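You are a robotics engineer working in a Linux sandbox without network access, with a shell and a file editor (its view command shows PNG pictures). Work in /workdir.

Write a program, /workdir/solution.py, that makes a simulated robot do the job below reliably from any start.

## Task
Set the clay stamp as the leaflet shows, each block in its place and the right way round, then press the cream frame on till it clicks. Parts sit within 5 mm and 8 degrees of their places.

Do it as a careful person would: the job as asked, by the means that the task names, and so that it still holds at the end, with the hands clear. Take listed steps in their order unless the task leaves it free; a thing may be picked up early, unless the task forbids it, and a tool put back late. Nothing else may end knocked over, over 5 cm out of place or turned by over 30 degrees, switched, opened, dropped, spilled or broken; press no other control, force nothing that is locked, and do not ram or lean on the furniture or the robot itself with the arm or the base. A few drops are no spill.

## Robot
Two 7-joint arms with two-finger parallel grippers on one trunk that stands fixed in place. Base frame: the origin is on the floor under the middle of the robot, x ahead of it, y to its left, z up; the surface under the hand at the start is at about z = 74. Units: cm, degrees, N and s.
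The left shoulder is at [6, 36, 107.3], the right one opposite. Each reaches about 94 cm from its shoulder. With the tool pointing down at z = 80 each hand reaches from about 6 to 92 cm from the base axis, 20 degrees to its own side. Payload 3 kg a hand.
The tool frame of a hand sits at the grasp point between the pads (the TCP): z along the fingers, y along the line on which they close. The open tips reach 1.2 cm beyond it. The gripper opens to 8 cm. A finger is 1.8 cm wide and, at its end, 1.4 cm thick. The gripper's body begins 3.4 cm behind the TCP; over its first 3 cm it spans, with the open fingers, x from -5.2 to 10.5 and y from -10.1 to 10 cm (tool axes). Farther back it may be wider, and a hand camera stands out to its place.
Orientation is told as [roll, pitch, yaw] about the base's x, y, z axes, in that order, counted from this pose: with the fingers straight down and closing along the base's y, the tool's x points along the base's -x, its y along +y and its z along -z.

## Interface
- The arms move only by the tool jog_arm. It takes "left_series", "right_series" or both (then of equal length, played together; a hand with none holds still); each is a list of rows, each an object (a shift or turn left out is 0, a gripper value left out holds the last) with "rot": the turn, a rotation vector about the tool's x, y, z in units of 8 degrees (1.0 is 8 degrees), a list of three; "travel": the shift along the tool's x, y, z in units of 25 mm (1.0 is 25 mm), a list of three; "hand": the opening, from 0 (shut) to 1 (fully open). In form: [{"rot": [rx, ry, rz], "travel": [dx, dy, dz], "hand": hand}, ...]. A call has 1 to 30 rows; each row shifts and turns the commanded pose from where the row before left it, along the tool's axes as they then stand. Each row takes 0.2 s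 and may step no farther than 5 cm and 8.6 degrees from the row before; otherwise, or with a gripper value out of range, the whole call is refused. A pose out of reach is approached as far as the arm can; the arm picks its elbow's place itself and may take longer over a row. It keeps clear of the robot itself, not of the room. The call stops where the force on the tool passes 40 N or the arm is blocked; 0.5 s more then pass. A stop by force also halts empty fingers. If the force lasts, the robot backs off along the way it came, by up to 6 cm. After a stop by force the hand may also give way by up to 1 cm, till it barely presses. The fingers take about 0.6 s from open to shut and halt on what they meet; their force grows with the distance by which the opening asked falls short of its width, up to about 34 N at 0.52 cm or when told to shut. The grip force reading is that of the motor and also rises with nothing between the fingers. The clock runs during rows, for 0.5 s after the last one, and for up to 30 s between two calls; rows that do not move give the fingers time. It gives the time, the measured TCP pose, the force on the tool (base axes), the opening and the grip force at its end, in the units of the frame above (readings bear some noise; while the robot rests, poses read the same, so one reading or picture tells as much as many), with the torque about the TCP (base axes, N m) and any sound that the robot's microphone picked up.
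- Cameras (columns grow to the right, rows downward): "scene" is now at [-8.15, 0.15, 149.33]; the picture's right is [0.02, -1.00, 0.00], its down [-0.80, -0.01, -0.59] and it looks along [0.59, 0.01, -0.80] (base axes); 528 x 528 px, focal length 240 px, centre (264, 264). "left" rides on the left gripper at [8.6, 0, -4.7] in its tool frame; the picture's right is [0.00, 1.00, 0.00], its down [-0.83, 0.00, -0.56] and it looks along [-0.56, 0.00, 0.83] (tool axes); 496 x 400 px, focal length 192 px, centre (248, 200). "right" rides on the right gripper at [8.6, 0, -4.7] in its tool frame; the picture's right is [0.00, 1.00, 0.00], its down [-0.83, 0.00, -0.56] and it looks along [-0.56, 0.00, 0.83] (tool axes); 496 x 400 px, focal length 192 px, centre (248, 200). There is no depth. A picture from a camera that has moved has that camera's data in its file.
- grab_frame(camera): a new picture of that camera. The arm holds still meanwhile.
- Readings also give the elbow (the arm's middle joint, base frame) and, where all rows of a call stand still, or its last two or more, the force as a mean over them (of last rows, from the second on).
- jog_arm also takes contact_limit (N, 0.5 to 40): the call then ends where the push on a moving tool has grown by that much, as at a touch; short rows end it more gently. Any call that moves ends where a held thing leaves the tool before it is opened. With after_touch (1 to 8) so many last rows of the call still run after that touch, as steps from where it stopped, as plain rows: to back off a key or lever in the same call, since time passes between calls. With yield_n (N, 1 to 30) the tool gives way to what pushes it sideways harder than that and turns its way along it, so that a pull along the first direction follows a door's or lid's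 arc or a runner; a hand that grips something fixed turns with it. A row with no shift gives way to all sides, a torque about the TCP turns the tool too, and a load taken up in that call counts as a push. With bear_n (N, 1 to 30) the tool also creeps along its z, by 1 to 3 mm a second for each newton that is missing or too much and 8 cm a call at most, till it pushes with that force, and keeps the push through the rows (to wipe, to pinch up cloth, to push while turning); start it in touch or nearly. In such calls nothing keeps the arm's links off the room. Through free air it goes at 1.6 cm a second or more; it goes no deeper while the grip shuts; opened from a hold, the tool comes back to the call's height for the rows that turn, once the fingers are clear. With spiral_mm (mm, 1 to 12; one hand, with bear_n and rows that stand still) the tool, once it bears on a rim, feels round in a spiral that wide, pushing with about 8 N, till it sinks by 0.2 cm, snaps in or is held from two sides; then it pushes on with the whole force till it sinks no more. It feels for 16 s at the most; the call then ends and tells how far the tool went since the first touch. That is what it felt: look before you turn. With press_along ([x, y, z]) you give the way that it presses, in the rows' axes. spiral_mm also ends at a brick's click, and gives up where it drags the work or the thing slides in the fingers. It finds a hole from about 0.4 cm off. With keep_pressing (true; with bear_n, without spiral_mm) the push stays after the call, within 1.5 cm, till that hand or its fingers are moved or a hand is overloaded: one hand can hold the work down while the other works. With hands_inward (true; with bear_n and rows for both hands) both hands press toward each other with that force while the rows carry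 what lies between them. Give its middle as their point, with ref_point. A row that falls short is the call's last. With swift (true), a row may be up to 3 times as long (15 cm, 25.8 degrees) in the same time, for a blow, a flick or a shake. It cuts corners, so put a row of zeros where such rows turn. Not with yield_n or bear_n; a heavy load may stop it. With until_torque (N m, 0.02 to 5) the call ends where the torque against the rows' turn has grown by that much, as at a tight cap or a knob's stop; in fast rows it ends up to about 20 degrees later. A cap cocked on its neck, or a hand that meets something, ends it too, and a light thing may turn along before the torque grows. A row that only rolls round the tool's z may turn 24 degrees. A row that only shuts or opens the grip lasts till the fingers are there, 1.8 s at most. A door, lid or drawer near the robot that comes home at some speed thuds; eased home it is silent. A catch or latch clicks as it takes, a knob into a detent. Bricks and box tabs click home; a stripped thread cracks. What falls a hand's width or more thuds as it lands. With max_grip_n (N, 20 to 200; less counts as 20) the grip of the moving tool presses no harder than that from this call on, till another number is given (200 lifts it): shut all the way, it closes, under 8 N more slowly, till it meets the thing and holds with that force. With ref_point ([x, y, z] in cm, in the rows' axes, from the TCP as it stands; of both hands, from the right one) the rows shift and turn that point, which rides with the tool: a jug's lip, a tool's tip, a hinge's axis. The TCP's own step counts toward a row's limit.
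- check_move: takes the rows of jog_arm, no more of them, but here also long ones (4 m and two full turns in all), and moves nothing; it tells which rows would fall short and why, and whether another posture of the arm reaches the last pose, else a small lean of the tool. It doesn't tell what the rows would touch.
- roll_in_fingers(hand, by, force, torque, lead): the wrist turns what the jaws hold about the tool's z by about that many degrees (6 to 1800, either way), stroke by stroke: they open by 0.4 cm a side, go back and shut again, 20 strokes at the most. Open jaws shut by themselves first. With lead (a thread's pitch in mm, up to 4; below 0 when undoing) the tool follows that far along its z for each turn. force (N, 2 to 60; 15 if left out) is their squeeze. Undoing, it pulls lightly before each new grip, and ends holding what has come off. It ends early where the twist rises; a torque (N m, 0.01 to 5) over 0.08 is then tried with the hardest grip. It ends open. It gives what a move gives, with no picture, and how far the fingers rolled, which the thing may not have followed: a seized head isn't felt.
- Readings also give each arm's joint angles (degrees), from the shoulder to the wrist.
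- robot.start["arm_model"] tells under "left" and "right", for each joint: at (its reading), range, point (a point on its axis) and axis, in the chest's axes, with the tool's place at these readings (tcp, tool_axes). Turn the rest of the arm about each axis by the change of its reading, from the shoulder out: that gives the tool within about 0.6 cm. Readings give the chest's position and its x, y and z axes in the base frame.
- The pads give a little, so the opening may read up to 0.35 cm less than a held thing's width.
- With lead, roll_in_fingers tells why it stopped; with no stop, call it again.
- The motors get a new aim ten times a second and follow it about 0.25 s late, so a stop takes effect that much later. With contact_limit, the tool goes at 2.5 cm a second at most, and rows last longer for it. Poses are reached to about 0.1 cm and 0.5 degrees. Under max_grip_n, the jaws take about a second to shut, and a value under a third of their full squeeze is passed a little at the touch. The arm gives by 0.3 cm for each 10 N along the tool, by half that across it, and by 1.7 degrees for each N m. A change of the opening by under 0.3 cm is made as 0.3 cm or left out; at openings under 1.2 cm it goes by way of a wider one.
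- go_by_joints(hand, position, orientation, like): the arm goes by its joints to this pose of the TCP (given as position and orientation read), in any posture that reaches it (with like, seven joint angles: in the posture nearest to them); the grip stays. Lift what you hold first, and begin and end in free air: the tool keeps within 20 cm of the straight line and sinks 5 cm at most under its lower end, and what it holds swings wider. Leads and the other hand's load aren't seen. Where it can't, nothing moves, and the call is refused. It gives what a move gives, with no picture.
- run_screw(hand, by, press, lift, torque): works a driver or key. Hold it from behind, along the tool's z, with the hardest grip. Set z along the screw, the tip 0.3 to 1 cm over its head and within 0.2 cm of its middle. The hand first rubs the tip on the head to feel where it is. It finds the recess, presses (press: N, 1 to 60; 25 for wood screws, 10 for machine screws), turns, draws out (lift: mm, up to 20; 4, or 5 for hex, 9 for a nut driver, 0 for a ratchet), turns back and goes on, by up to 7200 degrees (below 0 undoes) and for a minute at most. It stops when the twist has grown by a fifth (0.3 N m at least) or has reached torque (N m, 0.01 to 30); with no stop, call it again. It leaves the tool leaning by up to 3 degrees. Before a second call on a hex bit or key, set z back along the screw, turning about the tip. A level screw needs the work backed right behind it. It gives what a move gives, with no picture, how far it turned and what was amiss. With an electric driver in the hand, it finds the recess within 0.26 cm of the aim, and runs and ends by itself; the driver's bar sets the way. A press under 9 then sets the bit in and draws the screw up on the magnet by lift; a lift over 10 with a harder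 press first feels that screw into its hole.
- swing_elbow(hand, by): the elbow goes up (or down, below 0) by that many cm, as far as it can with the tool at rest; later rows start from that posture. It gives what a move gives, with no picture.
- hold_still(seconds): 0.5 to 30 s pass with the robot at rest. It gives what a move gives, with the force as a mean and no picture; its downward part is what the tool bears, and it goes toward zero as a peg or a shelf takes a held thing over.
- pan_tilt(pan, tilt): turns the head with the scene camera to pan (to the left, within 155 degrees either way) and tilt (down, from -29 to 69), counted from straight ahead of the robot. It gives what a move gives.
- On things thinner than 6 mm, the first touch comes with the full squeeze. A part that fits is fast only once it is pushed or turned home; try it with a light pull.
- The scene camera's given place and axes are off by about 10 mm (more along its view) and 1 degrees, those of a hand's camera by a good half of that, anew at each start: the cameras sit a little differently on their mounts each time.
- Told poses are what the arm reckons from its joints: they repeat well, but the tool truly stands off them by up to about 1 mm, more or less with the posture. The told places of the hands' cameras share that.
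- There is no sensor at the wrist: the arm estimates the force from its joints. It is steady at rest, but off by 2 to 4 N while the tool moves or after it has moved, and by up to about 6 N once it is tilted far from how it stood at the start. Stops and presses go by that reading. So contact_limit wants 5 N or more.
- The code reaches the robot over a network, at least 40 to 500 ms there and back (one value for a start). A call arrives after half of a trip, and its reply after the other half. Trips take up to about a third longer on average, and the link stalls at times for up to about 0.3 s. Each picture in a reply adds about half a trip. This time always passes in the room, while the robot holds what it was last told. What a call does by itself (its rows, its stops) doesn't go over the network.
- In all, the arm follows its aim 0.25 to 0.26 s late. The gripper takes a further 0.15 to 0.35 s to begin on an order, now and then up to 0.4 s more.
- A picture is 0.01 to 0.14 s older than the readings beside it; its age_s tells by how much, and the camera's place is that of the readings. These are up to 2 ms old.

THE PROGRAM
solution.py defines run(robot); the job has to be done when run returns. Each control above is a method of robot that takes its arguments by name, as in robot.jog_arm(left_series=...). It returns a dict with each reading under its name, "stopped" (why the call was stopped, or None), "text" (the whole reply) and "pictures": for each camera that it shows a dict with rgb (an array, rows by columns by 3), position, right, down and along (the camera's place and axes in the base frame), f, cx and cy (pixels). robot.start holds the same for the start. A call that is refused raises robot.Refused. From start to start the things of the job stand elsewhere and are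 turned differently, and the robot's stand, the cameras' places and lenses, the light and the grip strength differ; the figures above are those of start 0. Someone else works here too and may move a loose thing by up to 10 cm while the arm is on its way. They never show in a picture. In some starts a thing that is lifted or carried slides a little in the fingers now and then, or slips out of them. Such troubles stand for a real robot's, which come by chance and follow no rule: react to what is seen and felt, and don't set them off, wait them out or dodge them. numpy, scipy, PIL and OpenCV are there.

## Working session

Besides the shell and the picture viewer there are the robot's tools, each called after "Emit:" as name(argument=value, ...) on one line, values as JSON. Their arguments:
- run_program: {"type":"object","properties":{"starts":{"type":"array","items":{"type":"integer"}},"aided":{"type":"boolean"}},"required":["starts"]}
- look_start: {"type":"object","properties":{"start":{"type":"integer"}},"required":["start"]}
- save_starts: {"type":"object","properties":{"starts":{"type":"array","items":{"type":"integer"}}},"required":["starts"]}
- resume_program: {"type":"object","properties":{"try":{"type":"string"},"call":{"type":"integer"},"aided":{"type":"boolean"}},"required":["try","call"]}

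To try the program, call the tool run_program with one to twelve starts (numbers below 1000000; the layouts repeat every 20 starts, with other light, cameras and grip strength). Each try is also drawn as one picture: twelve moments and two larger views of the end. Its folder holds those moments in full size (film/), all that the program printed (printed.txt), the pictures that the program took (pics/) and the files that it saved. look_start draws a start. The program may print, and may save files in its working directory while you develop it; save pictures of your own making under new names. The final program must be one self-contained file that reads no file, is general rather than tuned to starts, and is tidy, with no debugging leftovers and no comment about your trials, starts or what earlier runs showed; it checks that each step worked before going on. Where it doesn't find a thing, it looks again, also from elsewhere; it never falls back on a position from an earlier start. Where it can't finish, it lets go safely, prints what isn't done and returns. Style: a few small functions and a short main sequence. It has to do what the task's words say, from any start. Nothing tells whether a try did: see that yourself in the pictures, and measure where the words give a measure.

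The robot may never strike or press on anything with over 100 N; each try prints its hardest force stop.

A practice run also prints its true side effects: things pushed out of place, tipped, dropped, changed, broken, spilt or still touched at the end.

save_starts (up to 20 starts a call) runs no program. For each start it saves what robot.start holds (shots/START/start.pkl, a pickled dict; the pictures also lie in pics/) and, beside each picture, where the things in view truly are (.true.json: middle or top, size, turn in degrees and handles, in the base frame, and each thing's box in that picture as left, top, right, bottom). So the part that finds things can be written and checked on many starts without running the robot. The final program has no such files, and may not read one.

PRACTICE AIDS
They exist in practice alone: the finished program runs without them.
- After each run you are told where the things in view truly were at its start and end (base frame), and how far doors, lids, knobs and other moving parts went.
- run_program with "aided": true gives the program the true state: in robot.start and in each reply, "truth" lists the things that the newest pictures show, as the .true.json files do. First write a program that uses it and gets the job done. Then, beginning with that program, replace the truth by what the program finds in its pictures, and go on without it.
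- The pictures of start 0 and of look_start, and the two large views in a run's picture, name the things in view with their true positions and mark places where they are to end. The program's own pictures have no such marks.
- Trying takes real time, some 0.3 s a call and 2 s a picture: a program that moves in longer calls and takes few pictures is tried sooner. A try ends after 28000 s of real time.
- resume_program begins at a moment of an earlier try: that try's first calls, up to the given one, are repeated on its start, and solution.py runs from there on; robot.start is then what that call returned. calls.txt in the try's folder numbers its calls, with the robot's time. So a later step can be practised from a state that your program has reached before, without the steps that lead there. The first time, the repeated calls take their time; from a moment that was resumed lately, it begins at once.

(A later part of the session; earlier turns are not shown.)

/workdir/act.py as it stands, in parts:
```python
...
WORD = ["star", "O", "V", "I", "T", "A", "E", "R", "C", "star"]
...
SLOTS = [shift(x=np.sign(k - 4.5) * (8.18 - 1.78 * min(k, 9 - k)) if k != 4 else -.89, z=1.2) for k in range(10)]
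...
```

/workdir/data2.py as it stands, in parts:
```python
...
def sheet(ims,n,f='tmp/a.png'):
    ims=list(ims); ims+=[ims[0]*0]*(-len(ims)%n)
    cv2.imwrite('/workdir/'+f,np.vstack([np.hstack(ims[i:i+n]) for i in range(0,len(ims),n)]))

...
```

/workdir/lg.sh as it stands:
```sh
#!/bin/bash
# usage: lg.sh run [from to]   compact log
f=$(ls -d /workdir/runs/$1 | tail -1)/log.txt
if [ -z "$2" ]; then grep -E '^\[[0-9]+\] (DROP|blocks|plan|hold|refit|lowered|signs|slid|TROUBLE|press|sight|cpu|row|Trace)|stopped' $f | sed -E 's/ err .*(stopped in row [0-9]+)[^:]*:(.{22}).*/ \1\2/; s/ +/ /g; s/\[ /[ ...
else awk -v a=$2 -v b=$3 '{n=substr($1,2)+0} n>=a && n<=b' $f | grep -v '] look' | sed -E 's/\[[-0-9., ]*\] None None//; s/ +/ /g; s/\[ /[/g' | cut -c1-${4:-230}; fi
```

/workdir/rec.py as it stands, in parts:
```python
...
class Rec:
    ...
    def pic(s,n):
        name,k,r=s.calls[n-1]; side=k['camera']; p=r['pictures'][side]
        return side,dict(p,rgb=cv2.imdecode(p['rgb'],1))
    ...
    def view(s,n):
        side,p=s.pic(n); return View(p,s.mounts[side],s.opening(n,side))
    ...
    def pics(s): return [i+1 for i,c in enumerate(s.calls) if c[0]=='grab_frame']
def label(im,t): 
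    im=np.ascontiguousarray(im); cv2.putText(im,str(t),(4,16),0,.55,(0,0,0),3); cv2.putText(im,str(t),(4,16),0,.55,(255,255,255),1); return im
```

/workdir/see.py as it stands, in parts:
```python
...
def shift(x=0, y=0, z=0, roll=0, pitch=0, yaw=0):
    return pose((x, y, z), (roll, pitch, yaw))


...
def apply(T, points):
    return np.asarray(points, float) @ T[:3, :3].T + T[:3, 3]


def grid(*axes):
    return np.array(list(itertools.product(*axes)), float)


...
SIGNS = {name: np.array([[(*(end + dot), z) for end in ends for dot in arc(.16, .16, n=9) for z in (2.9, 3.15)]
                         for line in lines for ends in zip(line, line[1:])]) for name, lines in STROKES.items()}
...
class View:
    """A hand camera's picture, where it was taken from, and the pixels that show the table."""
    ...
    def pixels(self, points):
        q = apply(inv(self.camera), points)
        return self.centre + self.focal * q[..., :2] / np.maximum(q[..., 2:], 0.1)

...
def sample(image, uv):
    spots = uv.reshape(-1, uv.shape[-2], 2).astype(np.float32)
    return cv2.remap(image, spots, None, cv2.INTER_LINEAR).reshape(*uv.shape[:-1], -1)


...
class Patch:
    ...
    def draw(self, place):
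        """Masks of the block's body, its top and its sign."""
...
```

Emit:
run_program(starts=[81,84,92,96,97,99,95,82,87,90])

```text
start 81: the program ran to its end; ended at 515 s after 220 calls; force stops 0; side effects: none; picture: runs/015_start81/film.png
truly, at the start (base frame, cm): steel stamp bed middle [61.7, -4.9, 75.6], turned -126.0 degrees; star block middle [71.6, 12.3, 75.6], turned 40.0 degrees; letter block middle [68.5, -27.1, 75.6], turned -135.0 degrees; letter block middle [57.1, 14.7, 75.6], turned -123.0 degrees; letter block middle [71.6, -38.0, 75.6], turned 0.0 degrees; letter block middle [87.5, 11.8, 75.6], turned 23.0 degrees; letter block middle [63.0, -25.0, 75.6], turned -101.0 degrees; letter block middle [57.1, 8.9, 75.6], turned -88.0 degrees; letter block middle [68.6, -19.4, 75.6], turned 77.0 degrees; letter block middle [71.8, 28.8, 75.6], turned -117.0 degrees; star block middle [50.9, -29.9, 75.6], turned 106.0 degrees; keeper frame middle [77.5, -8.8, 75.8], turned -95.0 degrees; frame rest middle [77.5, -8.8, 74.6], turned -95.0 degrees; small clay petal middle [72.8, 62.8, 77.5], turned -90.0 degrees; clay candle seat middle [79.7, 60.2, 76.1], turned -90.0 degrees
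truly, at the end (base frame, cm): steel stamp bed middle [59.4, 1.1, 75.6], turned -111.0 degrees; star block middle [56.4, -6.5, 76.8], turned -111.0 degrees; letter block middle [57.1, -4.9, 76.8], turned -111.0 degrees; letter block middle [57.7, -3.2, 76.8], turned -111.0 degrees; letter block middle [58.4, -1.6, 76.8], turned -111.0 degrees; letter block middle [59.0, 0.1, 76.8], turned -112.0 degrees; letter block middle [59.7, 1.8, 76.8], turned -111.0 degrees; letter block middle [60.4, 3.8, 76.8], turned -111.0 degrees; letter block middle [61.0, 5.4, 76.8], turned -111.0 degrees; letter block middle [61.7, 7.1, 76.8], turned 69.0 degrees; star block middle [62.3, 8.7, 76.8], turned 69.0 degrees; keeper frame middle [59.4, 1.1, 76.7], turned -111.0 degrees
the bed is not where it was
solution.py:839: UserWarning: Gimbal lock detected. Setting third angle to zero since it is not possible to uniquely determine all angles.
  sight(scene, arm, thing)

start 84: the program ran to its end; ended at 347 s after 176 calls; force stops 0; side effects: none; picture: runs/015_start84/film.png
truly, at the start (base frame, cm): steel stamp bed middle [40.1, 12.2, 75.6], turned -154.0 degrees; star block middle [63.3, 31.9, 75.6], turned 131.0 degrees; letter block middle [53.3, -9.7, 75.6], turned -147.0 degrees; letter block middle [44.9, 32.6, 75.6], turned 99.0 degrees; letter block middle [75.2, -10.1, 75.6], turned -55.0 degrees; letter block middle [53.4, 36.7, 75.6], turned -55.0 degrees; letter block middle [73.3, 2.2, 75.6], turned -132.0 degrees; letter block middle [52.2, 25.5, 75.6], turned -176.0 degrees; letter block middle [63.0, -15.7, 75.6], turned 162.0 degrees; letter block middle [47.9, 37.4, 75.6], turned 136.0 degrees; star block middle [67.9,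 -21.2, 75.6], turned 87.0 degrees; keeper frame middle [67.0, 15.8, 75.8], turned -92.0 degrees; frame rest middle [67.0, 15.8, 74.6], turned -92.0 degrees; small clay petal middle [67.8, 77.8, 77.5], turned -90.0 degrees
truly, at the end (base frame, cm): steel stamp bed middle [40.1, 12.2, 75.6], turned -154.0 degrees; star block middle [47.4, 15.8, 76.8], turned 26.0 degrees; letter block middle [34.6, 9.5, 76.8], turned -154.0 degrees; letter block middle [36.2, 10.2, 76.8], turned -154.0 degrees; letter block middle [37.8, 11.1, 76.8], turned -154.0 degrees; letter block middle [39.3, 11.8, 76.8], turned -154.0 degrees; letter block middle [41.0, 12.7, 76.8], turned -154.0 degrees; letter block middle [42.7, 13.5, 76.8], turned -154.0 degrees; letter block middle [44.3, 14.3, 76.8], turned -154.0 degrees; letter block middle [45.9, 15.0, 76.8], turned 26.0 degrees; star block middle [33.0, 8.7, 76.8], turned -154.0 degrees; keeper frame middle [40.1, 12.2, 76.7], turned -154.0 degrees; spacer tube middle [56.5, -70.8, 81.5], turned -90.0 degrees; spacer tube middle [66.5, -70.8, 81.5], turned -90.0 degrees
solution.py:839: UserWarning: Gimbal lock detected. Setting third angle to zero since it is not possible to uniquely determine all angles.
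  sight(scene, arm, thing)

start 92: the program ran to its end; ended at 489 s after 238 calls; force stops 0; side effects: none; picture: runs/015_start92/film.png
truly, at the start (base frame, cm): steel stamp bed middle [61.4, -10.2, 75.6], turned 12.0 degrees; star block middle [81.4, 12.8, 75.6], turned -80.0 degrees; letter block middle [58.3, -37.2, 75.6], turned -127.0 degrees; letter block middle [55.3, 9.5, 75.6], turned 49.0 degrees; letter block middle [71.8, -25.1, 75.6], turned 63.0 degrees; letter block middle [74.8, 11.9, 75.6], turned -65.0 degrees; letter block middle [65.8, -20.2, 75.6], turned -76.0 degrees; letter block middle [69.1, 3.7, 75.6], turned -21.0 degrees; letter block middle [72.8, -30.9, 75.6], turned -44.0 degrees; letter block middle [66.9, 18.8, 75.6], turned -41.0 degrees; star block middle [64.3, -35.8, 75.6], turned -140.0 degrees; keeper frame middle [82.6, -6.7, 75.8], turned -91.0 degrees
truly, at the end (base frame, cm): steel stamp bed middle [61.4, -10.2, 75.6], turned 12.0 degrees; star block middle [69.3, -8.5, 76.8], turned 13.0 degrees; letter block middle [67.6, -8.9, 76.8], turned 13.0 degrees; letter block middle [65.9, -9.2, 76.8], turned 13.0 degrees; letter block middle [64.2, -9.6, 76.8], turned 13.0 degrees; letter block middle [62.4, -10.0, 76.8], turned 13.0 degrees; letter block middle [60.5, -10.4, 76.8], turned 12.0 degrees; letter block middle [58.6, -10.8, 76.8], turned 12.0 degrees; letter block middle [56.9, -11.2, 76.8], turned 12.0 degrees; letter block middle [55.2, -11.6, 76.8], turned 12.0 degrees; star block middle [53.5, -11.9, 76.8], turned -168.0 degrees; keeper frame middle [61.4, -10.2, 76.7], turned 12.0 degrees
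solution.py:839: UserWarning: Gimbal lock detected. Setting third angle to zero since it is not possible to uniquely determine all angles.
  sight(scene, arm, thing)
the row is not where it was
the T block is not where it was

start 96: the program ran to its end; ended at 339 s after 189 calls; force stops 0; side effects: none; picture: runs/015_start96/film.png
truly, at the start (base frame, cm): steel stamp bed middle [55.8, -4.8, 75.6], turned 161.0 degrees; star block middle [68.1, 15.5, 75.6], turned -154.0 degrees; letter block middle [42.1, -35.4, 75.6], turned 163.0 degrees; letter block middle [66.6, 5.4, 75.6], turned 60.0 degrees; letter block middle [81.1, -30.3, 75.6], turned 143.0 degrees; letter block middle [62.7, 19.7, 75.6], turned 65.0 degrees; letter block middle [59.2, -20.1, 75.6], turned -117.0 degrees; letter block middle [61.6, 9.4, 75.6], turned 23.0 degrees; letter block middle [75.4, -28.5, 75.6], turned 141.0 degrees; letter block middle [56.5, 24.2, 75.6], turned 21.0 degrees; star block middle [47.6, -22.3, 75.6], turned -78.0 degrees; keeper frame middle [73.0, -6.0, 75.8], turned -90.0 degrees; stamp leaflet middle [89.9, 7.0, 87.3], turned -96.0 degrees; frame rest middle [73.0, -6.0, 74.6], turned -90.0 degrees
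truly, at the end (base frame, cm): steel stamp bed middle [55.8, -4.8, 75.6], turned 161.0 degrees; star block middle [48.2, -2.2, 76.8], turned 161.0 degrees; letter block middle [49.9, -2.7, 76.8], turned 161.0 degrees; letter block middle [51.6, -3.3, 76.8], turned 161.0 degrees; letter block middle [53.2, -3.8, 76.8], turned 161.0 degrees; letter block middle [54.9, -4.4, 76.8], turned 161.0 degrees; letter block middle [56.8, -5.1, 76.8], turned 162.0 degrees; letter block middle [58.6, -5.7, 76.8], turned -18.0 degrees; letter block middle [60.2, -6.2, 76.8], turned 161.0 degrees; letter block middle [61.9, -6.8, 76.8], turned -19.0 degrees; star block middle [63.6, -7.4, 76.8], turned -19.0 degrees; keeper frame middle [55.8, -4.8, 76.7], turned 161.0 degrees

start 97: the program ran to its end; ended at 339 s after 180 calls; force stops 0; side effects: none; picture: runs/015_start97/film.png
truly, at the start (base frame, cm): steel stamp bed middle [47.8, 7.8, 75.6], turned -60.0 degrees; star block middle [70.6, 19.7, 75.6], turned -79.0 degrees; letter block middle [41.8, -17.6, 75.6], turned 92.0 degrees; letter block middle [51.9, 29.1, 75.6], turned -39.0 degrees; letter block middle [72.8, -16.0, 75.6], turned -51.0 degrees; letter block middle [64.0, 34.2, 75.6], turned 104.0 degrees; letter block middle [55.5, -7.8, 75.6], turned -55.0 degrees; letter block middle [60.3, 24.4, 75.6], turned 159.0 degrees; letter block middle [55.3, -15.1, 75.6], turned 175.0 degrees; letter block middle [38.8, 32.2, 75.6], turned -60.0 degrees; star block middle [44.9, -21.7, 75.6], turned -173.0 degrees; keeper frame middle [64.9, 3.9, 75.6], turned -77.0 degrees; frame rest middle [67.9, 7.3, 74.6], turned -73.0 degrees; small clay petal middle [62.8, 72.8, 77.5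], turned -90.0 degrees
truly, at the end (base frame, cm): steel stamp bed middle [47.8, 7.8, 75.6], turned -60.0 degrees; star block middle [51.9, 0.8, 76.8], turned -59.0 degrees; letter block middle [51.0, 2.3, 76.8], turned -59.0 degrees; letter block middle [50.1, 3.8, 76.8], turned -59.0 degrees; letter block middle [49.2, 5.4, 76.8], turned -59.0 degrees; letter block middle [48.3, 6.9, 76.8], turned -59.0 degrees; letter block middle [47.4, 8.4, 76.8], turned -60.0 degrees; letter block middle [46.3, 10.2, 76.8], turned 120.0 degrees; letter block middle [45.5, 11.8, 76.8], turned -60.0 degrees; letter block middle [44.6, 13.3, 76.8], turned -60.0 degrees; star block middle [43.7, 14.8, 76.8], turned 120.0 degrees; keeper frame middle [47.8, 7.8, 76.7], turned -59.0 degrees; spacer tube middle [51.5, -75.8, 81.5], turned -90.0 degrees; small clay petal middle [62.8, 72.8, 77.5], turned -90.0 degrees; spacer tube middle [61.5, -75.8, 81.5], turned -90.0 degrees
solution.py:839: UserWarning: Gimbal lock detected. Setting third angle to zero since it is not possible to uniquely determine all angles.
  sight(scene, arm, thing)

start 99: the program ran to its end; ended at 429 s after 214 calls; force stops 0; side effects: none; picture: runs/015_start99/film.png
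truly, at the start (base frame, cm): steel stamp bed middle [43.5, -5.0, 75.6], turned -175.0 degrees; star block middle [74.6, 12.9, 75.6], turned -86.0 degrees; letter block middle [55.9, -38.8, 75.6], turned -122.0 degrees; letter block middle [55.8, 18.5, 75.6], turned 115.0 degrees; letter block middle [61.2, -29.3, 75.6], turned -79.0 degrees; letter block middle [67.9, 26.6, 75.6], turned 88.0 degrees; letter block middle [50.8, -15.3, 75.6], turned -77.0 degrees; letter block middle [59.9, 4.2, 75.6], turned -74.0 degrees; letter block middle [67.6, -34.3, 75.6], turned 168.0 degrees; letter block middle [46.5, 11.6, 75.6], turned -157.0 degrees; star block middle [60.7, -19.7, 75.6], turned -114.0 degrees; keeper frame middle [70.2, -6.0, 75.8], turned 82.0 degrees; frame rest middle [68.0, -6.0, 74.6], turned -90.0 degrees; stamp leaflet middle [90.4, -6.4, 87.3], turned -91.0 degrees
truly, at the end (base frame, cm): steel stamp bed middle [43.5, -5.0, 75.6], turned -175.0 degrees; star block middle [51.5, -4.3, 76.8], turned -175.0 degrees; letter block middle [38.9, -5.4, 76.8], turned -175.0 degrees; letter block middle [40.7, -5.2, 76.8], turned -175.0 degrees; letter block middle [42.4, -5.1, 76.8], turned -175.0 degrees; letter block middle [44.5, -5.0, 76.8], turned -175.0 degrees; letter block middle [46.3, -4.8, 76.8], turned 5.0 degrees; letter block middle [48.0, -4.6, 76.8], turned -175.0 degrees; letter block middle [49.8, -4.5, 76.8], turned -175.0 degrees; star block middle [35.4, -5.7, 76.8], turned -175.0 degrees; keeper frame middle [43.5, -5.0, 76.7], turned -175.0 degrees; small clay petal middle [62.8, 62.8, 77.5], turned -90.0 degrees
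stopped in row 13 (left hand): the held thing left the tool; the commanded pose is now the measured one
solution.py:839: UserWarning: Gimbal lock detected. Setting third angle to zero since it is not possible to uniquely determine all angles.
  sight(scene, arm, thing)

start 95: the program ran to its end; ended at 382 s after 179 calls; force stops 0; side effects: none; picture: runs/015_start95/film.png
truly, at the start (base frame, cm): steel stamp bed middle [45.5, 0.6, 75.6], turned 15.0 degrees; star block middle [68.4, 22.3, 75.6], turned -61.0 degrees; letter block middle [54.7, -18.4, 75.6], turned 107.0 degrees; letter block middle [72.1, 11.9, 75.6], turned -15.0 degrees; letter block middle [66.5, -31.9, 75.6], turned -96.0 degrees; letter block middle [75.8, 22.2, 75.6], turned -2.0 degrees; letter block middle [60.6, -8.4, 75.6], turned -129.0 degrees; letter block middle [61.9, 15.7, 75.6], turned 27.0 degrees; letter block middle [60.8, -22.7, 75.6], turned -7.0 degrees; letter block middle [49.6, 27.1, 75.6], turned 32.0 degrees; star block middle [61.0, -27.6, 75.6], turned -132.0 degrees; keeper frame middle [70.3, -3.1, 75.8], turned 101.0 degrees; frame rest middle [73.0, -1.0, 74.6], turned -90.0 degrees; stamp leaflet middle [89.8, -3.4, 87.3], turned -88.0 degrees
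truly, at the end (base frame, cm): steel stamp bed middle [45.5, 0.6, 75.6], turned 15.0 degrees; star block middle [53.4, 2.7, 76.8], turned -165.0 degrees; letter block middle [51.6, 2.2, 76.8], turned 15.0 degrees; letter block middle [50.0, 1.8, 76.8], turned 15.0 degrees; letter block middle [48.2, 1.3, 76.8], turned 15.0 degrees; letter block middle [46.5, 0.9, 76.8], turned 15.0 degrees; letter block middle [44.7, 0.4, 76.8], turned 15.0 degrees; letter block middle [42.7, -0.2, 76.8], turned 15.0 degrees; letter block middle [41.0, -0.6, 76.8], turned 15.0 degrees; letter block middle [39.3, -1.1, 76.8], turned 15.0 degrees; star block middle [37.6, -1.5, 76.8], turned 15.0 degrees; keeper frame middle [45.5, 0.6, 76.7], turned -165.0 degrees

start 82: the program ran to its end; ended at 415 s after 189 calls; force stops 0; side effects: none; picture: runs/015_start82/film.png
truly, at the start (base frame, cm): steel stamp bed middle [40.9, 5.3, 75.6], turned 60.0 degrees; star block middle [52.9, 30.4, 75.6], turned -90.0 degrees; letter block middle [47.0, -32.4, 75.6], turned -94.0 degrees; letter block middle [43.9, 21.6, 75.6], turned 100.0 degrees; letter block middle [78.7, -26.4, 75.6], turned 92.0 degrees; letter block middle [45.6, 29.7, 75.6], turned -47.0 degrees; letter block middle [41.4, -10.2, 75.6], turned -131.0 degrees; letter block middle [66.7, 13.7, 75.6], turned -70.0 degrees; letter block middle [62.0, -28.4, 75.6], turned 157.0 degrees; letter block middle [53.6, 37.9, 75.6], turned -55.0 degrees; star block middle [41.9, -30.9, 75.6], turned 168.0 degrees; keeper frame middle [71.3, -3.8, 75.7], turned 98.0 degrees; frame rest middle [68.0, -1.0, 74.6], turned -90.0 degrees; small clay petal middle [62.8, 67.8, 77.5], turned -90.0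 degrees; clay candle seat middle [69.7, 65.2, 76.1], turned -90.0 degrees; stamp leaflet middle [89.0, 2.6, 87.3], turned -90.0 degrees
truly, at the end (base frame, cm): steel stamp bed middle [40.9, 5.3, 75.6], turned 60.0 degrees; star block middle [45.0, 12.3, 76.8], turned -120.0 degrees; letter block middle [44.1, 10.8, 76.8], turned 60.0 degrees; letter block middle [43.2, 9.3, 76.8], turned 60.0 degrees; letter block middle [42.4, 7.8, 76.8], turned 60.0 degrees; letter block middle [41.5, 6.2, 76.8], turned 60.0 degrees; letter block middle [40.5, 4.5, 76.8], turned 61.0 degrees; letter block middle [39.6, 2.8, 76.8], turned -120.0 degrees; letter block middle [38.7, 1.3, 76.8], turned 60.0 degrees; letter block middle [37.8, -0.3, 76.8], turned -120.0 degrees; star block middle [36.9, -1.8, 76.8], turned -120.0 degrees; keeper frame middle [40.9, 5.3, 76.7], turned 60.0 degrees; spacer tube middle [51.5, -80.8, 81.5], turned -90.0 degrees

start 87: the program ran to its end; ended at 422 s after 217 calls; force stops 0; side effects: none; picture: runs/015_start87/film.png
truly, at the start (base frame, cm): steel stamp bed middle [60.4, -3.5, 75.6], turned -168.0 degrees; star block middle [73.0, 20.3, 75.6], turned 141.0 degrees; letter block middle [66.8, -40.8, 75.6], turned -33.0 degrees; letter block middle [72.5, 6.9, 75.6], turned 161.0 degrees; letter block middle [67.9, -29.7, 75.6], turned 59.0 degrees; letter block middle [79.5, 29.2, 75.6], turned 88.0 degrees; letter block middle [59.0, -20.3, 75.6], turned -118.0 degrees; letter block middle [64.2, 10.7, 75.6], turned -5.0 degrees; letter block middle [73.0, -15.1, 75.6], turned -151.0 degrees; letter block middle [55.4, 24.9, 75.6], turned -150.0 degrees; star block middle [47.8, -20.4,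 75.6], turned -15.0 degrees; keeper frame middle [79.8, 4.6, 75.8], turned -97.0 degrees; frame rest middle [79.8, 4.6, 74.6], turned -97.0 degrees
truly, at the end (base frame, cm): steel stamp bed middle [60.4, -3.5, 75.6], turned -168.0 degrees; star block middle [52.4, -5.1, 76.8], turned -168.0 degrees; letter block middle [54.2, -4.8, 76.8], turned -168.0 degrees; letter block middle [55.9, -4.4, 76.8], turned -168.0 degrees; letter block middle [57.6, -4.0, 76.8], turned -168.0 degrees; letter block middle [59.3, -3.7, 76.8], turned -168.0 degrees; letter block middle [61.3, -3.2, 76.8], turned -168.0 degrees; letter block middle [63.2, -2.8, 76.8], turned 12.0 degrees; letter block middle [64.9, -2.4, 76.8], turned -168.0 degrees; letter block middle [66.6, -2.1, 76.8], turned -168.0 degrees; star block middle [68.3, -1.7, 76.8], turned 12.0 degrees; keeper frame middle [60.4, -3.5, 76.7], turned -168.0 degrees
stopped in row 4 (right hand): the held thing left the tool; the commanded pose is now the measured one

start 90: the program ran to its end; ended at 354 s after 185 calls; force stops 0; side effects: none; picture: runs/015_start90/film.png
truly, at the start (base frame, cm): steel stamp bed middle [68.8, -6.6, 75.6], turned 101.0 degrees; star block middle [78.0, 10.3, 75.6], turned 123.0 degrees; letter block middle [55.9, -32.6, 75.6], turned 124.0 degrees; letter block middle [62.8, 21.3, 75.6], turned 119.0 degrees; letter block middle [75.1, -24.5, 75.6], turned -112.0 degrees; letter block middle [76.4, 20.5, 75.6], turned -64.0 degrees; letter block middle [60.0, -20.6, 75.6], turned -82.0 degrees; letter block middle [60.1, 2.0, 75.6], turned -105.0 degrees; letter block middle [81.8, -22.2, 75.6], turned -138.0 degrees; letter block middle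 [51.9, 21.6, 75.6], turned -45.0 degrees; star block middle [76.1, -33.5, 75.6], turned -54.0 degrees; keeper frame middle [80.4, -5.9, 75.8], turned 84.0 degrees; frame rest middle [83.0, -6.0, 74.6], turned -90.0 degrees
truly, at the end (base frame, cm): steel stamp bed middle [68.8, -6.6, 75.6], turned 101.0 degrees; star block middle [67.2, 1.4, 76.8], turned 101.0 degrees; letter block middle [67.6, -0.3, 76.8], turned 101.0 degrees; letter block middle [67.9, -2.0, 76.8], turned 101.0 degrees; letter block middle [68.2, -3.8, 76.8], turned 101.0 degrees; letter block middle [68.6, -5.5, 76.8], turned 101.0 degrees; letter block middle [68.9, -7.4, 76.8], turned 101.0 degrees; letter block middle [69.3, -9.4, 76.8], turned -79.0 degrees; letter block middle [69.7, -11.1, 76.8], turned 101.0 degrees; letter block middle [70.0, -12.9, 76.8], turned -79.0 degrees; star block middle [70.3, -14.6, 76.8], turned 101.0 degrees; keeper frame middle [68.8, -6.6, 76.7], turned 101.0 degrees
solution.py:839: UserWarning: Gimbal lock detected. Setting third angle to zero since it is not possible to uniquely determine all angles.
  sight(scene, arm, thing)
```

```bash
cd /workdir; ./lg.sh 015_start92 | tail -50; for s in 81 84 92 96 97 99 95 82 87 90; do echo $s; grep -E 'TROUBLE|press|cpu' runs/015_start$s/log.txt | tr '\n' ';'; echo; done
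```

```text
[198] refit bed [-0.01 -0.01 0. 0. 0. 0.15] 0.71
[198] row star 0.75 0.74 -0.05 -0.10 True
[198] row O 0.65 0.65 -0.05 -0.10 True
[198] row V 0.74 0.33 -0.10 -0.20 True
[198] row I 0.81 0.80 -0.10 -0.25 True
[198] row T 0.59 0.59 -0.20 -0.60 False
[198] row A 0.80 0.23 0.00 -0.15 True
[198] row E 0.69 0.39 -0.15 -0.30 True
[198] row R 0.80 0.48 -0.10 -0.05 True
[198] row C 0.86 0.49 -0.10 -0.05 True
[198] row star 0.87 0.87 -0.10 -0.10 True
[198] blocks T [60.38 -10.33 75.2 13.13]
[198] plan T right [0. 0. 2.3 0. 0. 0. ] direct
[200] sight T 0.01@[62. -10.9 76.8 98.5 0. -97.6] 0.01@[61.4 -11. 77.6 98.5 0. -103.9]
[200] TROUBLE the T block is not where it was
[217] refit bed [-0.09 0.17 0. 0. 0. -0.16] 0.66
[219] refit bed [-0.01 -0.03 0. 0. 0. -0.17] 0.66
[219] row star 0.75 0.74 -0.05 -0.20 True
[219] row O 0.66 0.65 -0.05 -0.20 True
[219] row V 0.74 0.32 -0.10 -0.25 True
[219] row I 0.79 0.78 -0.10 -0.25 True
[219] row T 0.66 0.54 -0.20 -0.05 True
[219] row A 0.84 0.25 0.00 -0.10 True
[219] row E 0.71 0.39 -0.15 -0.20 True
[219] row R 0.80 0.48 -0.10 0.00 True
[219] row C 0.86 0.52 -0.10 0.05 True
[219] row star 0.86 0.86 -0.10 0.05 True
[219] blocks
[221] refit bed [0. -0. 0. 0. 0. 0.09] 0.68
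[221] row star 0.72 0.71 -0.05 -0.15 True
[221] row O 0.65 0.64 -0.05 -0.20 True
[221] row V 0.74 0.33 -0.10 -0.20 True
[221] row I 0.79 0.78 -0.10 -0.25 True
[221] row T 0.68 0.52 -0.15 -0.05 True
[221] row A 0.82 0.23 0.00 -0.15 True
[221] row E 0.72 0.41 -0.10 -0.20 True
[221] row R 0.81 0.50 -0.10 0.00 True
[221] row C 0.87 0.52 -0.10 0.00 True
[221] row star 0.86 0.86 -0.10 0.00 True
[221] plan frame left [-1.5 0. 1.35 0. 0. 0. ] direct
[224] sight frame [70.27 12.08 74.02 -0.02 -0.09 88.36] 0.71
[224] plan frame left [-1.5 0. 1.35 0. 0. 0. ] direct
[230] hold frame [-0.01 0. -0.1 0.03 -0.09 -0.11] 0.66
[230] signs [[0.39, 0.7, 0.9, 0.9, 0.76, 0.82, 0.81, 0.79, 0.57], [-0.05, -0.1, -0.1, -0.15, -0.25, -0.1, -0.05, -0.1, -0.15], [-0.2, -0.25, -0.2, -0.
[230] refit by signs -0.15 -0.15 0.87
[232] move left [59.83 -10.62 77.55 -0.03 0.09 12.23] stopped in row 16 the force on the tool
[232] lowered 0 [0.12 0.05 0.74 -0.27 0.21 0.07]
[233] move left [59.94 -10.54 75.1 -0.3 0.3 12.3 ] stopped in row 21 the force on the tool
[233] press True 77.60
[238] cpu 31.72
81
[16] TROUBLE the bed is not where it was;[216] press True 77.47;[220] cpu 24.53;
84
[171] press True 77.45;[176] cpu 16.79;
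92
[175] TROUBLE the row is not where it was;[200] TROUBLE the T block is not where it was;[233] press True 77.60;[238] cpu 31.72;
96
[185] press True 77.44;[189] cpu 17.02;
97
[176] press True 77.62;[180] cpu 16.59;
99
[84] TROUBLE stopped in row 13 (left hand): the held thing left the tool; the commanded pose is now the measured one;[210] press True 77.49;[214] cpu 26.13;
95
[175] press True 77.56;[179] cpu 16.81;
82
[178] press False 77.57;[186] press True 78.56;[189] cpu 15.51;
87
[158] TROUBLE stopped in row 4 (right hand): the held thing left the tool; the commanded pose is now the measured one;[213] press True 77.42;[217] cpu 23.15;
90
[181] press True 77.45;[185] cpu 17.12;
```

View /workdir/runs/015_start92/film.png

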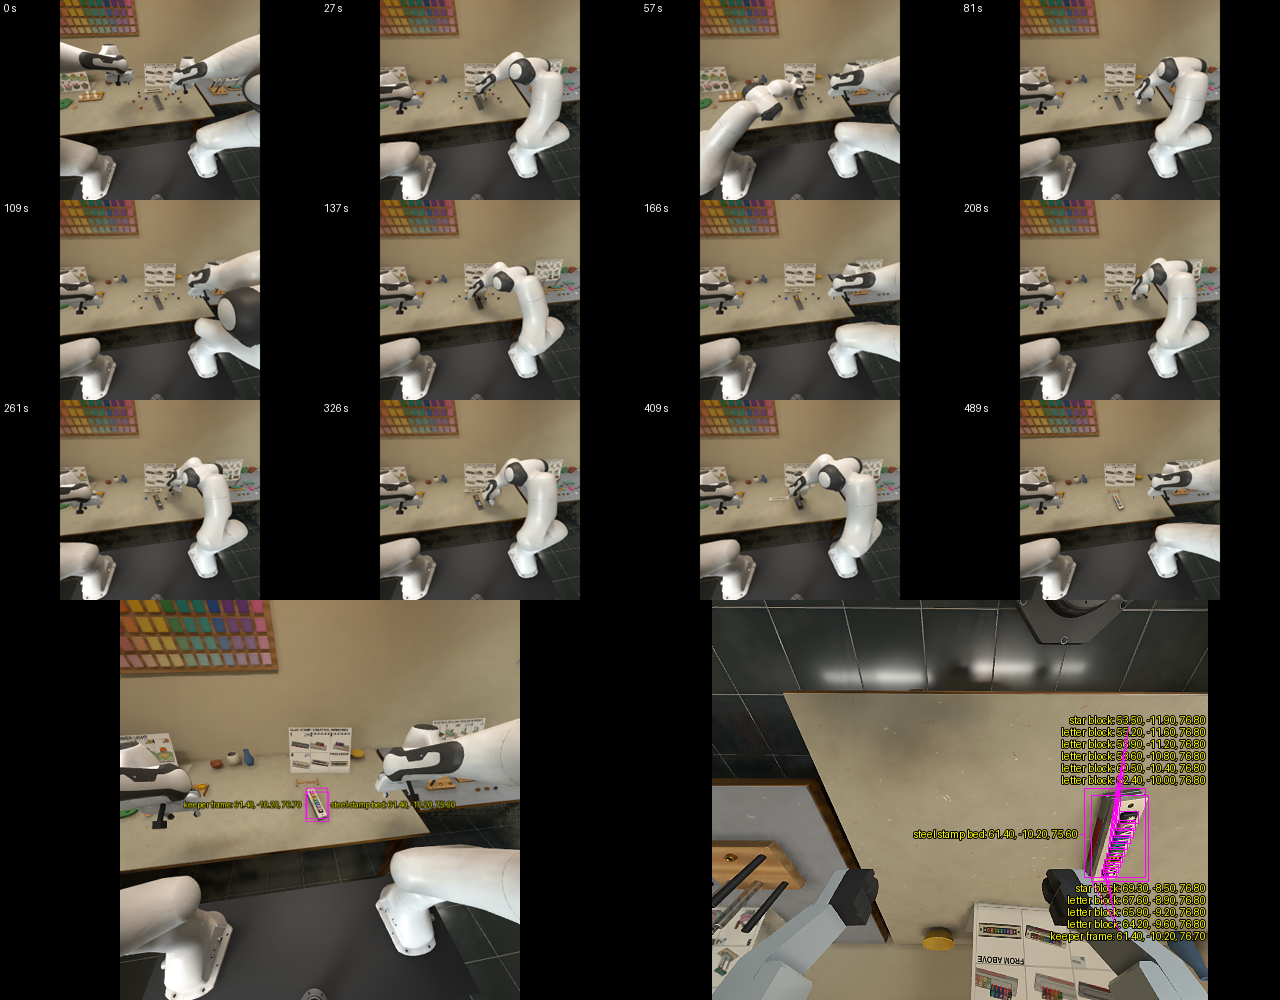

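```bash
cd /workdir; ./lg.sh 015_start92 160 178 260 | grep -v '] row'; cat > x1.py <<'E'
from rec import *
r=Rec('015_start92')
print(r.pics())
ims=[]
for n in (175,198,219,230):
    v=r.view(n); bed=shift(61.4,-10.2,74,yaw=12)
    ims.append(label(draw(v,[],k=3,crop=(apply(bed,(0,0,3)),(760,500))),n))
sheet(ims,2)
E
python x1.py; ./lg.sh 015_start82 174 189 220
```

```text
[160] move right [65.84 -16.49 82.45 0. 0. -168.07] err [0.07 -0.09 0.04 -0.4 0.1 0.03] F [-0.5, -0.9, 0.7] 2.35 
[161] hold T [0.03 0. 0.07 -0. -0.7 -0. ] 1
[161] refit bed [-0.1 0.01 0. 0. 0. -0.2 ] 0.70
[162] move right [60.48 -10.46 82.38 0. -0.7 -168.27] err [-0.04 0.08 0.01 -0.21 -0.2 -0.47] F [0.0, -1.0, 0.8] 2.35 
[163] move right [60.48 -10.46 77.58 0. -0.7 -168.27] err [-0.05 0. 0.03 -0.11 -0.2 -0.47] F [-0.1, -0.4, 0.6] 2.35 
[163] lowered 0 [-0.06 -0. -0.02 -0.1 0.2 0.47]
[164] fingers 3.34 0.20 
[165] move right [60.48 -10.46 83.78 0. -0.7 -168.27] err [-0.02 0.07 0.06 -0.11 -0.2 -0.47] F [0.5, -0.9, 0.2] 3.34 
[166] move right [60.95 -8.32 84. 0. 0. 101.73] err [-0.02 0.08 0.02 0.1 -0.2 -0.37] F [-0.2, -1.6, 1.6] 8.00 
[167] refit bed [0.04 0.01 0. 0. 0. 0.06] 0.80
[167] plan frame right [-4. 0. 1.63 0. -25. 0. ] direct
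[168] move right [82.5 -10.75 83.06 -0.56 -24.91 88.81] err [-0.12 -0.05 -0.01 -0.54 0.21 -0.17] F [0.2, -0.7, 1.7] 7.00 
[169] sight frame [82.55 -6.73 75.23 -0.59 -0.07 88.56] 0.83
[169] plan frame right [-4. 0. 1.63 0. -25. 0. ] direct
[170] move right [82.43 -10.73 81.06 -0.65 -25.07 88.83] err [-0.08 -0.06 0.04 0.37 -0.13 0.03] F [-0.3, -1.8, 1.2] 7.00 
[171] move right [82.43 -10.73 76.86 -0.65 -25.07 88.83] err [-0.03 -0.08 -0.03 0.27 -0.13 0.03] F [-0.1, -0.2, 1.9] 7.00 
[172] fingers 4.94 42.00 
[173] move right [82.43 -10.73 83.06 -0.65 -25.07 88.83] err [-0.03 -0.11 0.08 0.21 -0.03 0.12] F [0.0, -0.8, -0.9] 4.94 
[174] move right [57.48 -11.08 82.33 0. -25. 11.79] err [-0.08 0.11 0.14 -0. -0.1 -0.01] F [0.3, -0.9, -0.8] 4.94 
[175] hold frame [0.11 0.02 -0.07 0.32 -0.08 0.13] 0.57
[175] signs [[0.33, 0.24, 0.28, 0.4, -0.11, 0.37, 0.56, 0.73, 0.8], [-0.15, 0.15, -0.15, -0.45, -0.15, -0.65, 0.2, 0.05, 0.25], [-0.2, 0.35, 0.6, 0.1, -0.35, -0.6, 0.0, 0.05, 0.1]]
[175] TROUBLE the row is not where it was
[177] move right [69.9 7.89 81.91 -0.35 -24.92 88.58] err [-0.01 -0.1 -0.02 0.06 0.32 0.25] F [-0.8, -2.7, -0.3] 4.94 
[178] move right [69.9 7.89 75.76 -0.35 -24.92 88.58] err [-0.08 -0.16 0.06 0.22 -0.08 0.16] F [-1.0, -2.4, 3.1] 4.94 
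[3, 5, 7, 10, 12, 14, 16, 18, 21, 27, 36, 42, 49, 53, 59, 66, 72, 80, 86, 95, 101, 110, 116, 124, 130, 138, 144, 153, 155, 161, 167, 169, 175, 176, 183, 185, 187, 190, 192, 194, 196, 198, 200, 201, 204, 206, 208, 211, 213, 215, 217, 219, 221, 224, 230]
[174] move left [42.83 8.74 82.22 0. -12. -119.04] err [0.24 0.06 -0. 0.13 -0.1 0.16] F [0.5, -0.6, -2.1] 4.96 
[175] hold frame [0.12 0.03 0.19 0.22 -0.62 0.09] 0.58
[175] signs [[0.71, 0.82, 0.88, 0.46, 0.94, 0.91, 0.45, 0.24, 0.15], [-0.25, 0.0, -0.05, -0.7, -0.05, 0.1, 0.05, -0.7, 0.7], [0.15, 0.15, 0.2, -0.6, 0.1, 0.1, 0.1, -0.55, 0.6]]
[175] refit by signs 0.00 0.12 -0.19
[176] move left [42.71 8.68 82.18 0.23 -12.62 -119.38] err [-0.02 0.18 0.02 -0.01 0.22 -0.17] F [1.7, -0.4, -1.8] 4.96 
[177] move left [42.71 8.68 77.38 0.23 -12.62 -119.38] err [-0. 0.16 -0.28 0.07 0.02 0.22] F [-0.6, 0.8, 0.3] 4.96 [4.0, 25.3, 27.8, 143.9, 4.7, 13.2, -94.7] stopped in row 16 (left hand): the force on the tool changed b
[177] lowered 0 [0.06 -0.14 0.27 0.03 -0.02 -0.23]
[178] move left [42.88 8.66 74.46 0.2 -12.6 -119.6 ] err [-0.67 0.03 -3.04 -0.38 -0.1 0.1 ] F [-1.4, 1.8, 1.4] 4.96 [3.6, 25.6, 28.0, 144.0, 4.4, 12.5, -94.8] stopped in row 13 (left hand): the force on the tool changed 
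[178] press False 77.57
[179] fingers 5.95 0.00 
[180] move left [42.9 8.66 83.77 0.6 -12.7 -119.7 ] err [-0.02 0.02 0.06 0.28 0.2 -0.1 ] F [0.9, -0.9, -0.1] 5.95 
[181] move left [40. 42. 100. -0. 0. 0.] err [-0.06 -0.16 -0.03 -0.1 0.1 -0.2 ] F [0.1, -0.6, 0.1] 5.95 
[182] straighten [-9.8, -31.0, -0.3, 160.3, 0.1, 50.7, -10.0] [-0.07 -0.01 -0.02 0.2 -0.1 0. ]
[183] move left [40.78 5.3 84. 0. 0. -119.23] err [-0.01 -0. 0.12 0.4 0.2 0.27] F [-0.2, -0.2, -0.8] 3.14 
[184] signs [[0.78, 0.85, 0.91, 0.94, 0.93, 0.93, 0.89, 0.93, 0.91], [0.05, 0.0, 0.0, 0.0, 0.0, 0.1, 0.05, 0.05, 0.05], [0.0, 0.0, 0.0, 0.05, 0.0, -0.05, -0.05, -0.05, -0.05]]
[184] refit by signs 0.06 -0.02 -0.21
[185] move left [40.83 5.35 79.7 0. 0. -119.44] err [-0.03 0.2 -0.02 -0.3 0. 0.26] F [0.1, -1.0, -1.5] 3.14 
[186] move left [40.83 5.35 76.5 0. 0. -119.44] err [-0. 0.16 -2.06 0. 0. 0.16] F [-0.8, 2.0, 2.1] 3.14 [28.8, 21.6, 10.2, 142.3, -13.1, 16.8, -68.7] stopped in row 22 (left hand): the force on the tool changed by as muc
[186] press True 78.56
[187] move left [40.83 5.35 84. 0. 0. -119.44] err [-0.01 -0.02 0.03 -0.3 0. 0.06] F [-0.1, -1.2, -0.6] 3.14 
[188] move left [40. 42. 100. 0. 0. -0.] err [0.14 0.1 0.09 0.1 -0.3 -0.2 ] F [0.0, -0.7, -0.3] 8.00 
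[189] move right [40. -42. 100. 0. 0. 0.] err [-0.01 0.05 0. 0.1 0. 0. ] F [-0.2, 0.2, -0.2] 7.97 
[189] cpu 15.51
```

View /workdir/tmp/a.png

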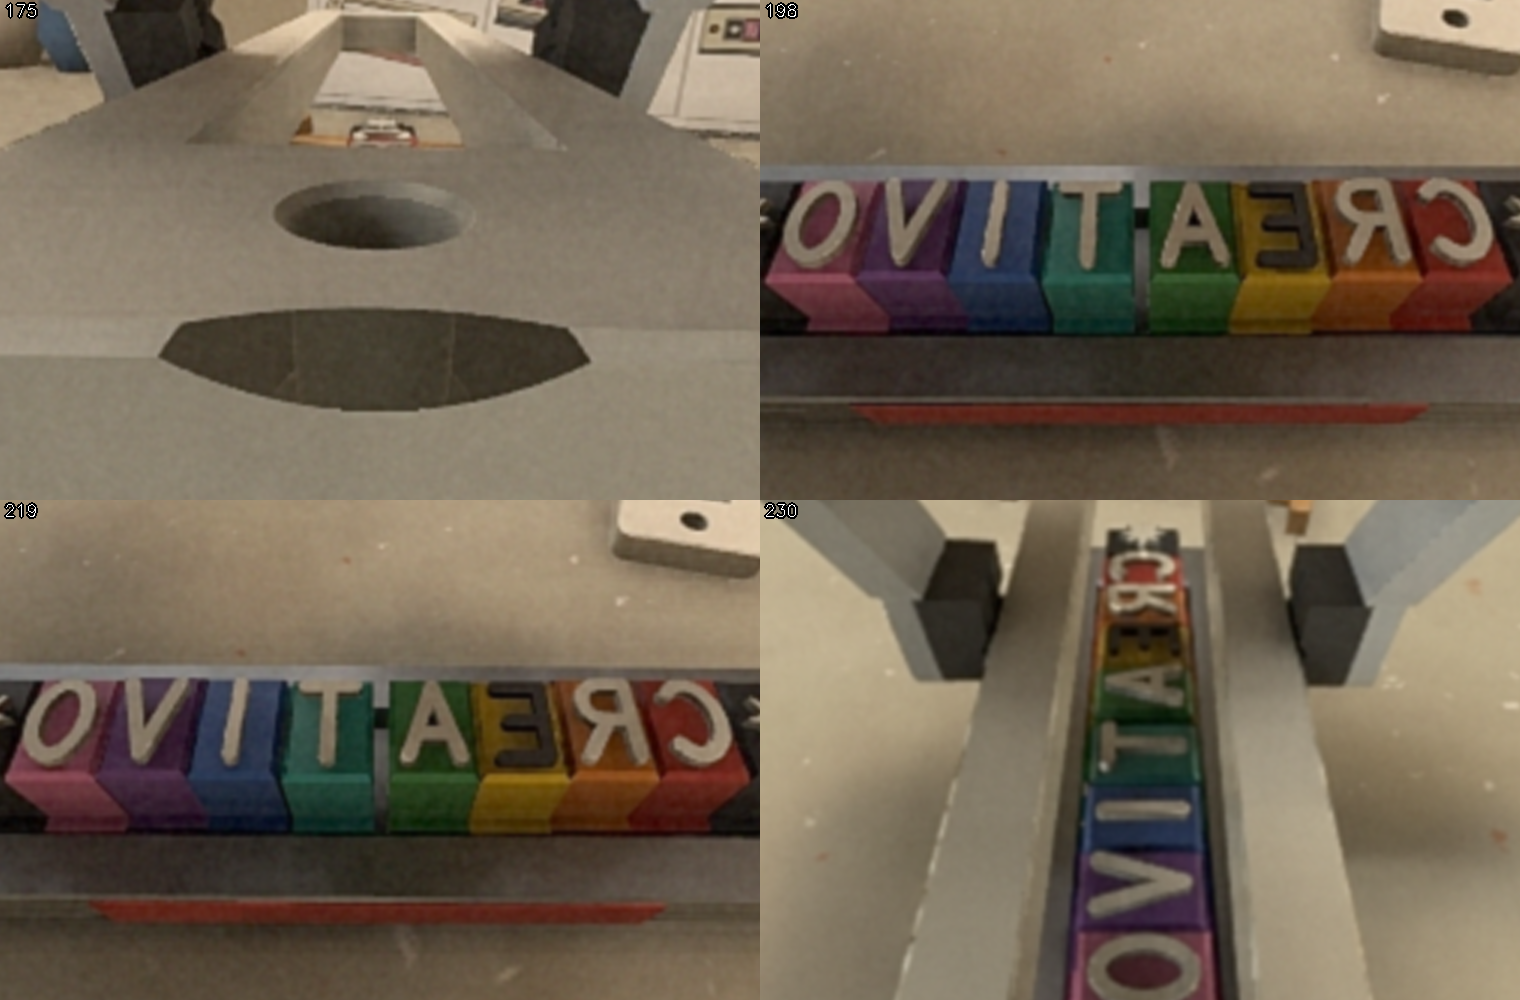

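```bash
cd /workdir
cat > x2.py <<'E'
from rec import *
import os
def rowviews():
    """(run, n, view, bed, filled) for each read_row picture"""
    out=[]
    for d in sorted(glob.glob('runs/01[45]_*')):
        r=Rec(os.path.basename(d)); bed=None
        ns=sorted({i for i,a,k in r.notes if a[0] in('row','blocks')})
        for i,a,k in r.notes:
            if a[0]=='bed': bed=shift(*a[1])
            if a[0]=='refit bed' and bed is not None and a[2]>=.38: bed=bed@shift(*a[1])
            if a[0]=='refit bed' and i in ns:
                out.append((os.path.basename(d),i,r,bed.copy(),[(b[1],b[-1]) for j,b,_ in r.notes if j==i and b[0]=='row']))
    return out
if __name__=='__main__':
    rv=rowviews(); keep=[]
    for d,n,r,bed,row in rv:
        print(d,n,sum(f for _,f in row),end='; ')
        keep.append((d,n,r.pic(n),r.mounts[r.pic(n)[0]],bed,row))
    pickle.dump(keep,open('tmp/rowviews.pkl','wb'))
E
python x2.py
```

```text
014_start63 18 0; 014_start63 50 0; 014_start63 98 0; 014_start63 147 0; 014_start63 195 0; 014_start63 243 0; 014_start63 291 0; 014_start63 341 0; 014_start63 390 0; 014_start63 438 0; 014_start63 486 0; 014_start63 534 0; 014_start63 582 0; 014_start63 631 0; 014_start63 679 0; 014_start63 727 0; 014_start63 775 0; 014_start63 823 0; 014_start63 872 0; 014_start63 920 0; 014_start63 968 0; 014_start63 1016 0; 014_start63 1064 0; 014_start63 1113 0; 014_start63 1161 0; 014_start63 1209 0; 014_start65 18 0; 014_start65 44 0; 014_start65 82 0; 014_start65 142 1; 014_start65 162 1; 014_start65 182 1; 014_start65 202 1; 014_start65 222 1; 014_start65 242 1; 014_start65 263 1; 014_start65 283 1; 014_start65 303 1; 014_start65 323 1; 014_start65 343 1; 014_start65 364 1; 014_start65 384 1; 014_start65 404 1; 014_start65 424 1; 014_start65 444 1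; 014_start65 465 1; 014_start65 485 1; 014_start65 505 1; 014_start65 525 1; 014_start65 545 1; 014_start65 566 1; 014_start65 586 1; 014_start73 18 0; 014_start73 49 0; 014_start73 98 0; 014_start73 149 0; 014_start73 198 0; 014_start73 217 0; 014_start73 266 0; 014_start73 318 0; 014_start73 367 0; 014_start73 416 0; 014_start73 466 0; 014_start73 515 0; 014_start73 563 0; 014_start73 613 0; 014_start73 661 0; 014_start73 681 0; 014_start73 730 0; 014_start73 778 0; 014_start73 828 0; 014_start73 879 0; 014_start73 928 0; 014_start73 977 0; 014_start73 996 0; 014_start73 1017 0; 014_start73 1066 0; 014_start73 1085 0; 014_start78 18 0; 014_start78 44 0; 014_start78 73 0; 014_start78 119 1; 014_start78 140 1; 014_start78 163 1; 014_start78 184 1; 014_start78 206 1; 014_start78 230 1; 014_start78 251 1; 014_start78 273 1; 014_start78 294 1; 014_start78 318 1; 014_start78 340 1; 014_start78 363 1; 014_start78 384 1; 014_start78 405 1; 014_start78 428 1; 014_start78 451 1; 014_start78 472 1; 014_start78 493 1; 014_start78 516 1; 014_start78 538 1; 014_start78 561 1; 014_start78 582 1; 014_start78 603 1; 015_start81 35 0; 015_start81 205 10; 015_start82 18 0; 015_start82 167 10; 015_start84 19 0; 015_start84 160 10; 015_start87 18 0; 015_start87 177 9; 015_start87 191 10; 015_start90 18 0; 015_start90 168 10; 015_start92 18 0; 015_start92 167 10; 015_start92 198 9; 015_start92 219 10; 015_start92 221 10; 015_start95 18 0; 015_start95 163 10; 015_start96 18 0; 015_start96 163 10; 015_start97 19 0; 015_start97 163 10; 015_start99 18 0; 015_start99 103 4; 015_start99 199 10; 
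```

```bash
cd /workdir; cat > x3.py <<'E'
from rec import *
import see
rv=pickle.load(open('tmp/rowviews.pkl','rb'))
def rs(view, place, name, ry, reach=0.7):
    xs, ys = np.arange(-.8 - reach, .81 + reach, .05), np.arange(-1.1-ry, 1.11+ry, .05)
    seen = sample(view.tone, view.pixels(apply(place, grid(xs, ys, [3.15]))).reshape(len(xs), -1, 2)).mean(2)
    drawing = np.zeros((33, 45), np.float32)
    for stroke in SIGNS[name]:
        cv2.fillConvexPoly(drawing, cv2.convexHull(np.int32(np.round(stroke[:, 1::-1] / .05 + (22, 16)))), -1 if name == "E" else 1)
    around = np.float32(cv2.GaussianBlur(abs(drawing), (0, 0), 3) > 0.04)
    matches = cv2.matchTemplate(seen, cv2.GaussianBlur(drawing, (0, 0), 2), cv2.TM_CCOEFF_NORMED, mask=around)
    _, match, _, (j, i) = cv2.minMaxLoc(np.nan_to_num(matches, posinf=0))
    return match, xs[i + 16], ys[j + 22]
for d,n,(side,p),m,bed,row in rv:
    if sum(f for _,f in row)>=9:
        v=View(p,m,8); e=apply(inv(bed),v.camera[:3,3])
        print(d[4:],n,e[1:].round(),' '.join('%s %.2f/%.2f %.2f'%(nm[0],a[0],b[0],a[2]) for k,nm in enumerate(WORD) if nm in 'OITAE' for a,b in [[rs(v,bed@SLOTS[k]@shift(yaw=y),nm,.35) for y in(0,180)]]))
E
python x3.py; ./lg.sh 015_start87 175 192 | grep -E 'row|blocks|TROUBLE' | grep -vE 'True'
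```

```text
start81 205 [-6. 15.] O 0.73/0.73 0.00 I 0.93/0.93 -0.10 T 0.96/0.58 0.00 A 0.92/0.35 0.00 E 0.82/0.39 -0.05
start82 167 [ 6. 15.] O 0.79/0.79 0.00 I 0.95/0.95 0.10 T 0.96/0.53 0.00 A 0.93/0.43 0.00 E 0.88/0.39 0.15
start84 160 [-6. 13.] O 0.70/0.70 -0.15 I 0.92/0.91 -0.15 T 0.87/0.57 -0.15 A 0.87/0.33 -0.15 E 0.69/0.38 -0.25
start87 177 [ 7. 15.] O 0.76/0.76 -0.05 I 0.84/0.85 0.20 T 0.13/0.26 0.20 A 0.67/0.36 0.10 E 0.81/0.46 0.15
start87 191 [ 7. 15.] O 0.74/0.75 0.00 I 0.83/0.84 0.20 T 0.81/0.62 0.00 A 0.68/0.34 0.10 E 0.78/0.39 0.15
start90 168 [ 6. 14.] O 0.80/0.80 0.00 I 0.94/0.94 0.05 T 0.93/0.63 0.05 A 0.95/0.39 0.00 E 0.79/0.44 0.10
start92 167 [-6. 14.] O 0.62/0.61 -0.05 I 0.78/0.77 -0.15 T 0.68/0.45 0.00 A 0.80/0.27 -0.05 E 0.75/0.38 -0.15
start92 198 [-6. 14.] O 0.65/0.65 -0.10 I 0.81/0.80 -0.25 T 0.59/0.45 -0.05 A 0.80/0.23 -0.15 E 0.69/0.39 -0.30
start92 219 [-6. 14.] O 0.66/0.65 -0.20 I 0.79/0.78 -0.25 T 0.66/0.38 -0.05 A 0.84/0.25 -0.10 E 0.71/0.39 -0.20
start92 221 [-6. 14.] O 0.65/0.64 -0.20 I 0.79/0.78 -0.25 T 0.68/0.40 -0.05 A 0.82/0.23 -0.15 E 0.72/0.41 -0.20
start95 163 [ 7. 15.] O 0.75/0.76 0.05 I 0.90/0.90 0.10 T 0.89/0.61 0.10 A 0.85/0.40 0.10 E 0.80/0.44 0.25
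start96 163 [ 7. 15.] O 0.73/0.72 0.10 I 0.93/0.93 0.10 T 0.86/0.67 0.20 A 0.78/0.33 0.15 E 0.76/0.45 0.25
start97 163 [ 6. 14.] O 0.77/0.77 -0.05 I 0.89/0.89 0.05 T 0.91/0.56 0.00 A 0.85/0.35 -0.05 E 0.71/0.43 0.10
start99 199 [ 6. 15.] O 0.71/0.71 -0.10 I 0.83/0.83 0.10 T 0.82/0.62 0.00 A 0.69/0.35 0.05 E 0.77/0.43 0.05
[177] blocks T [58.84 -20.44 74. -118.02]
```

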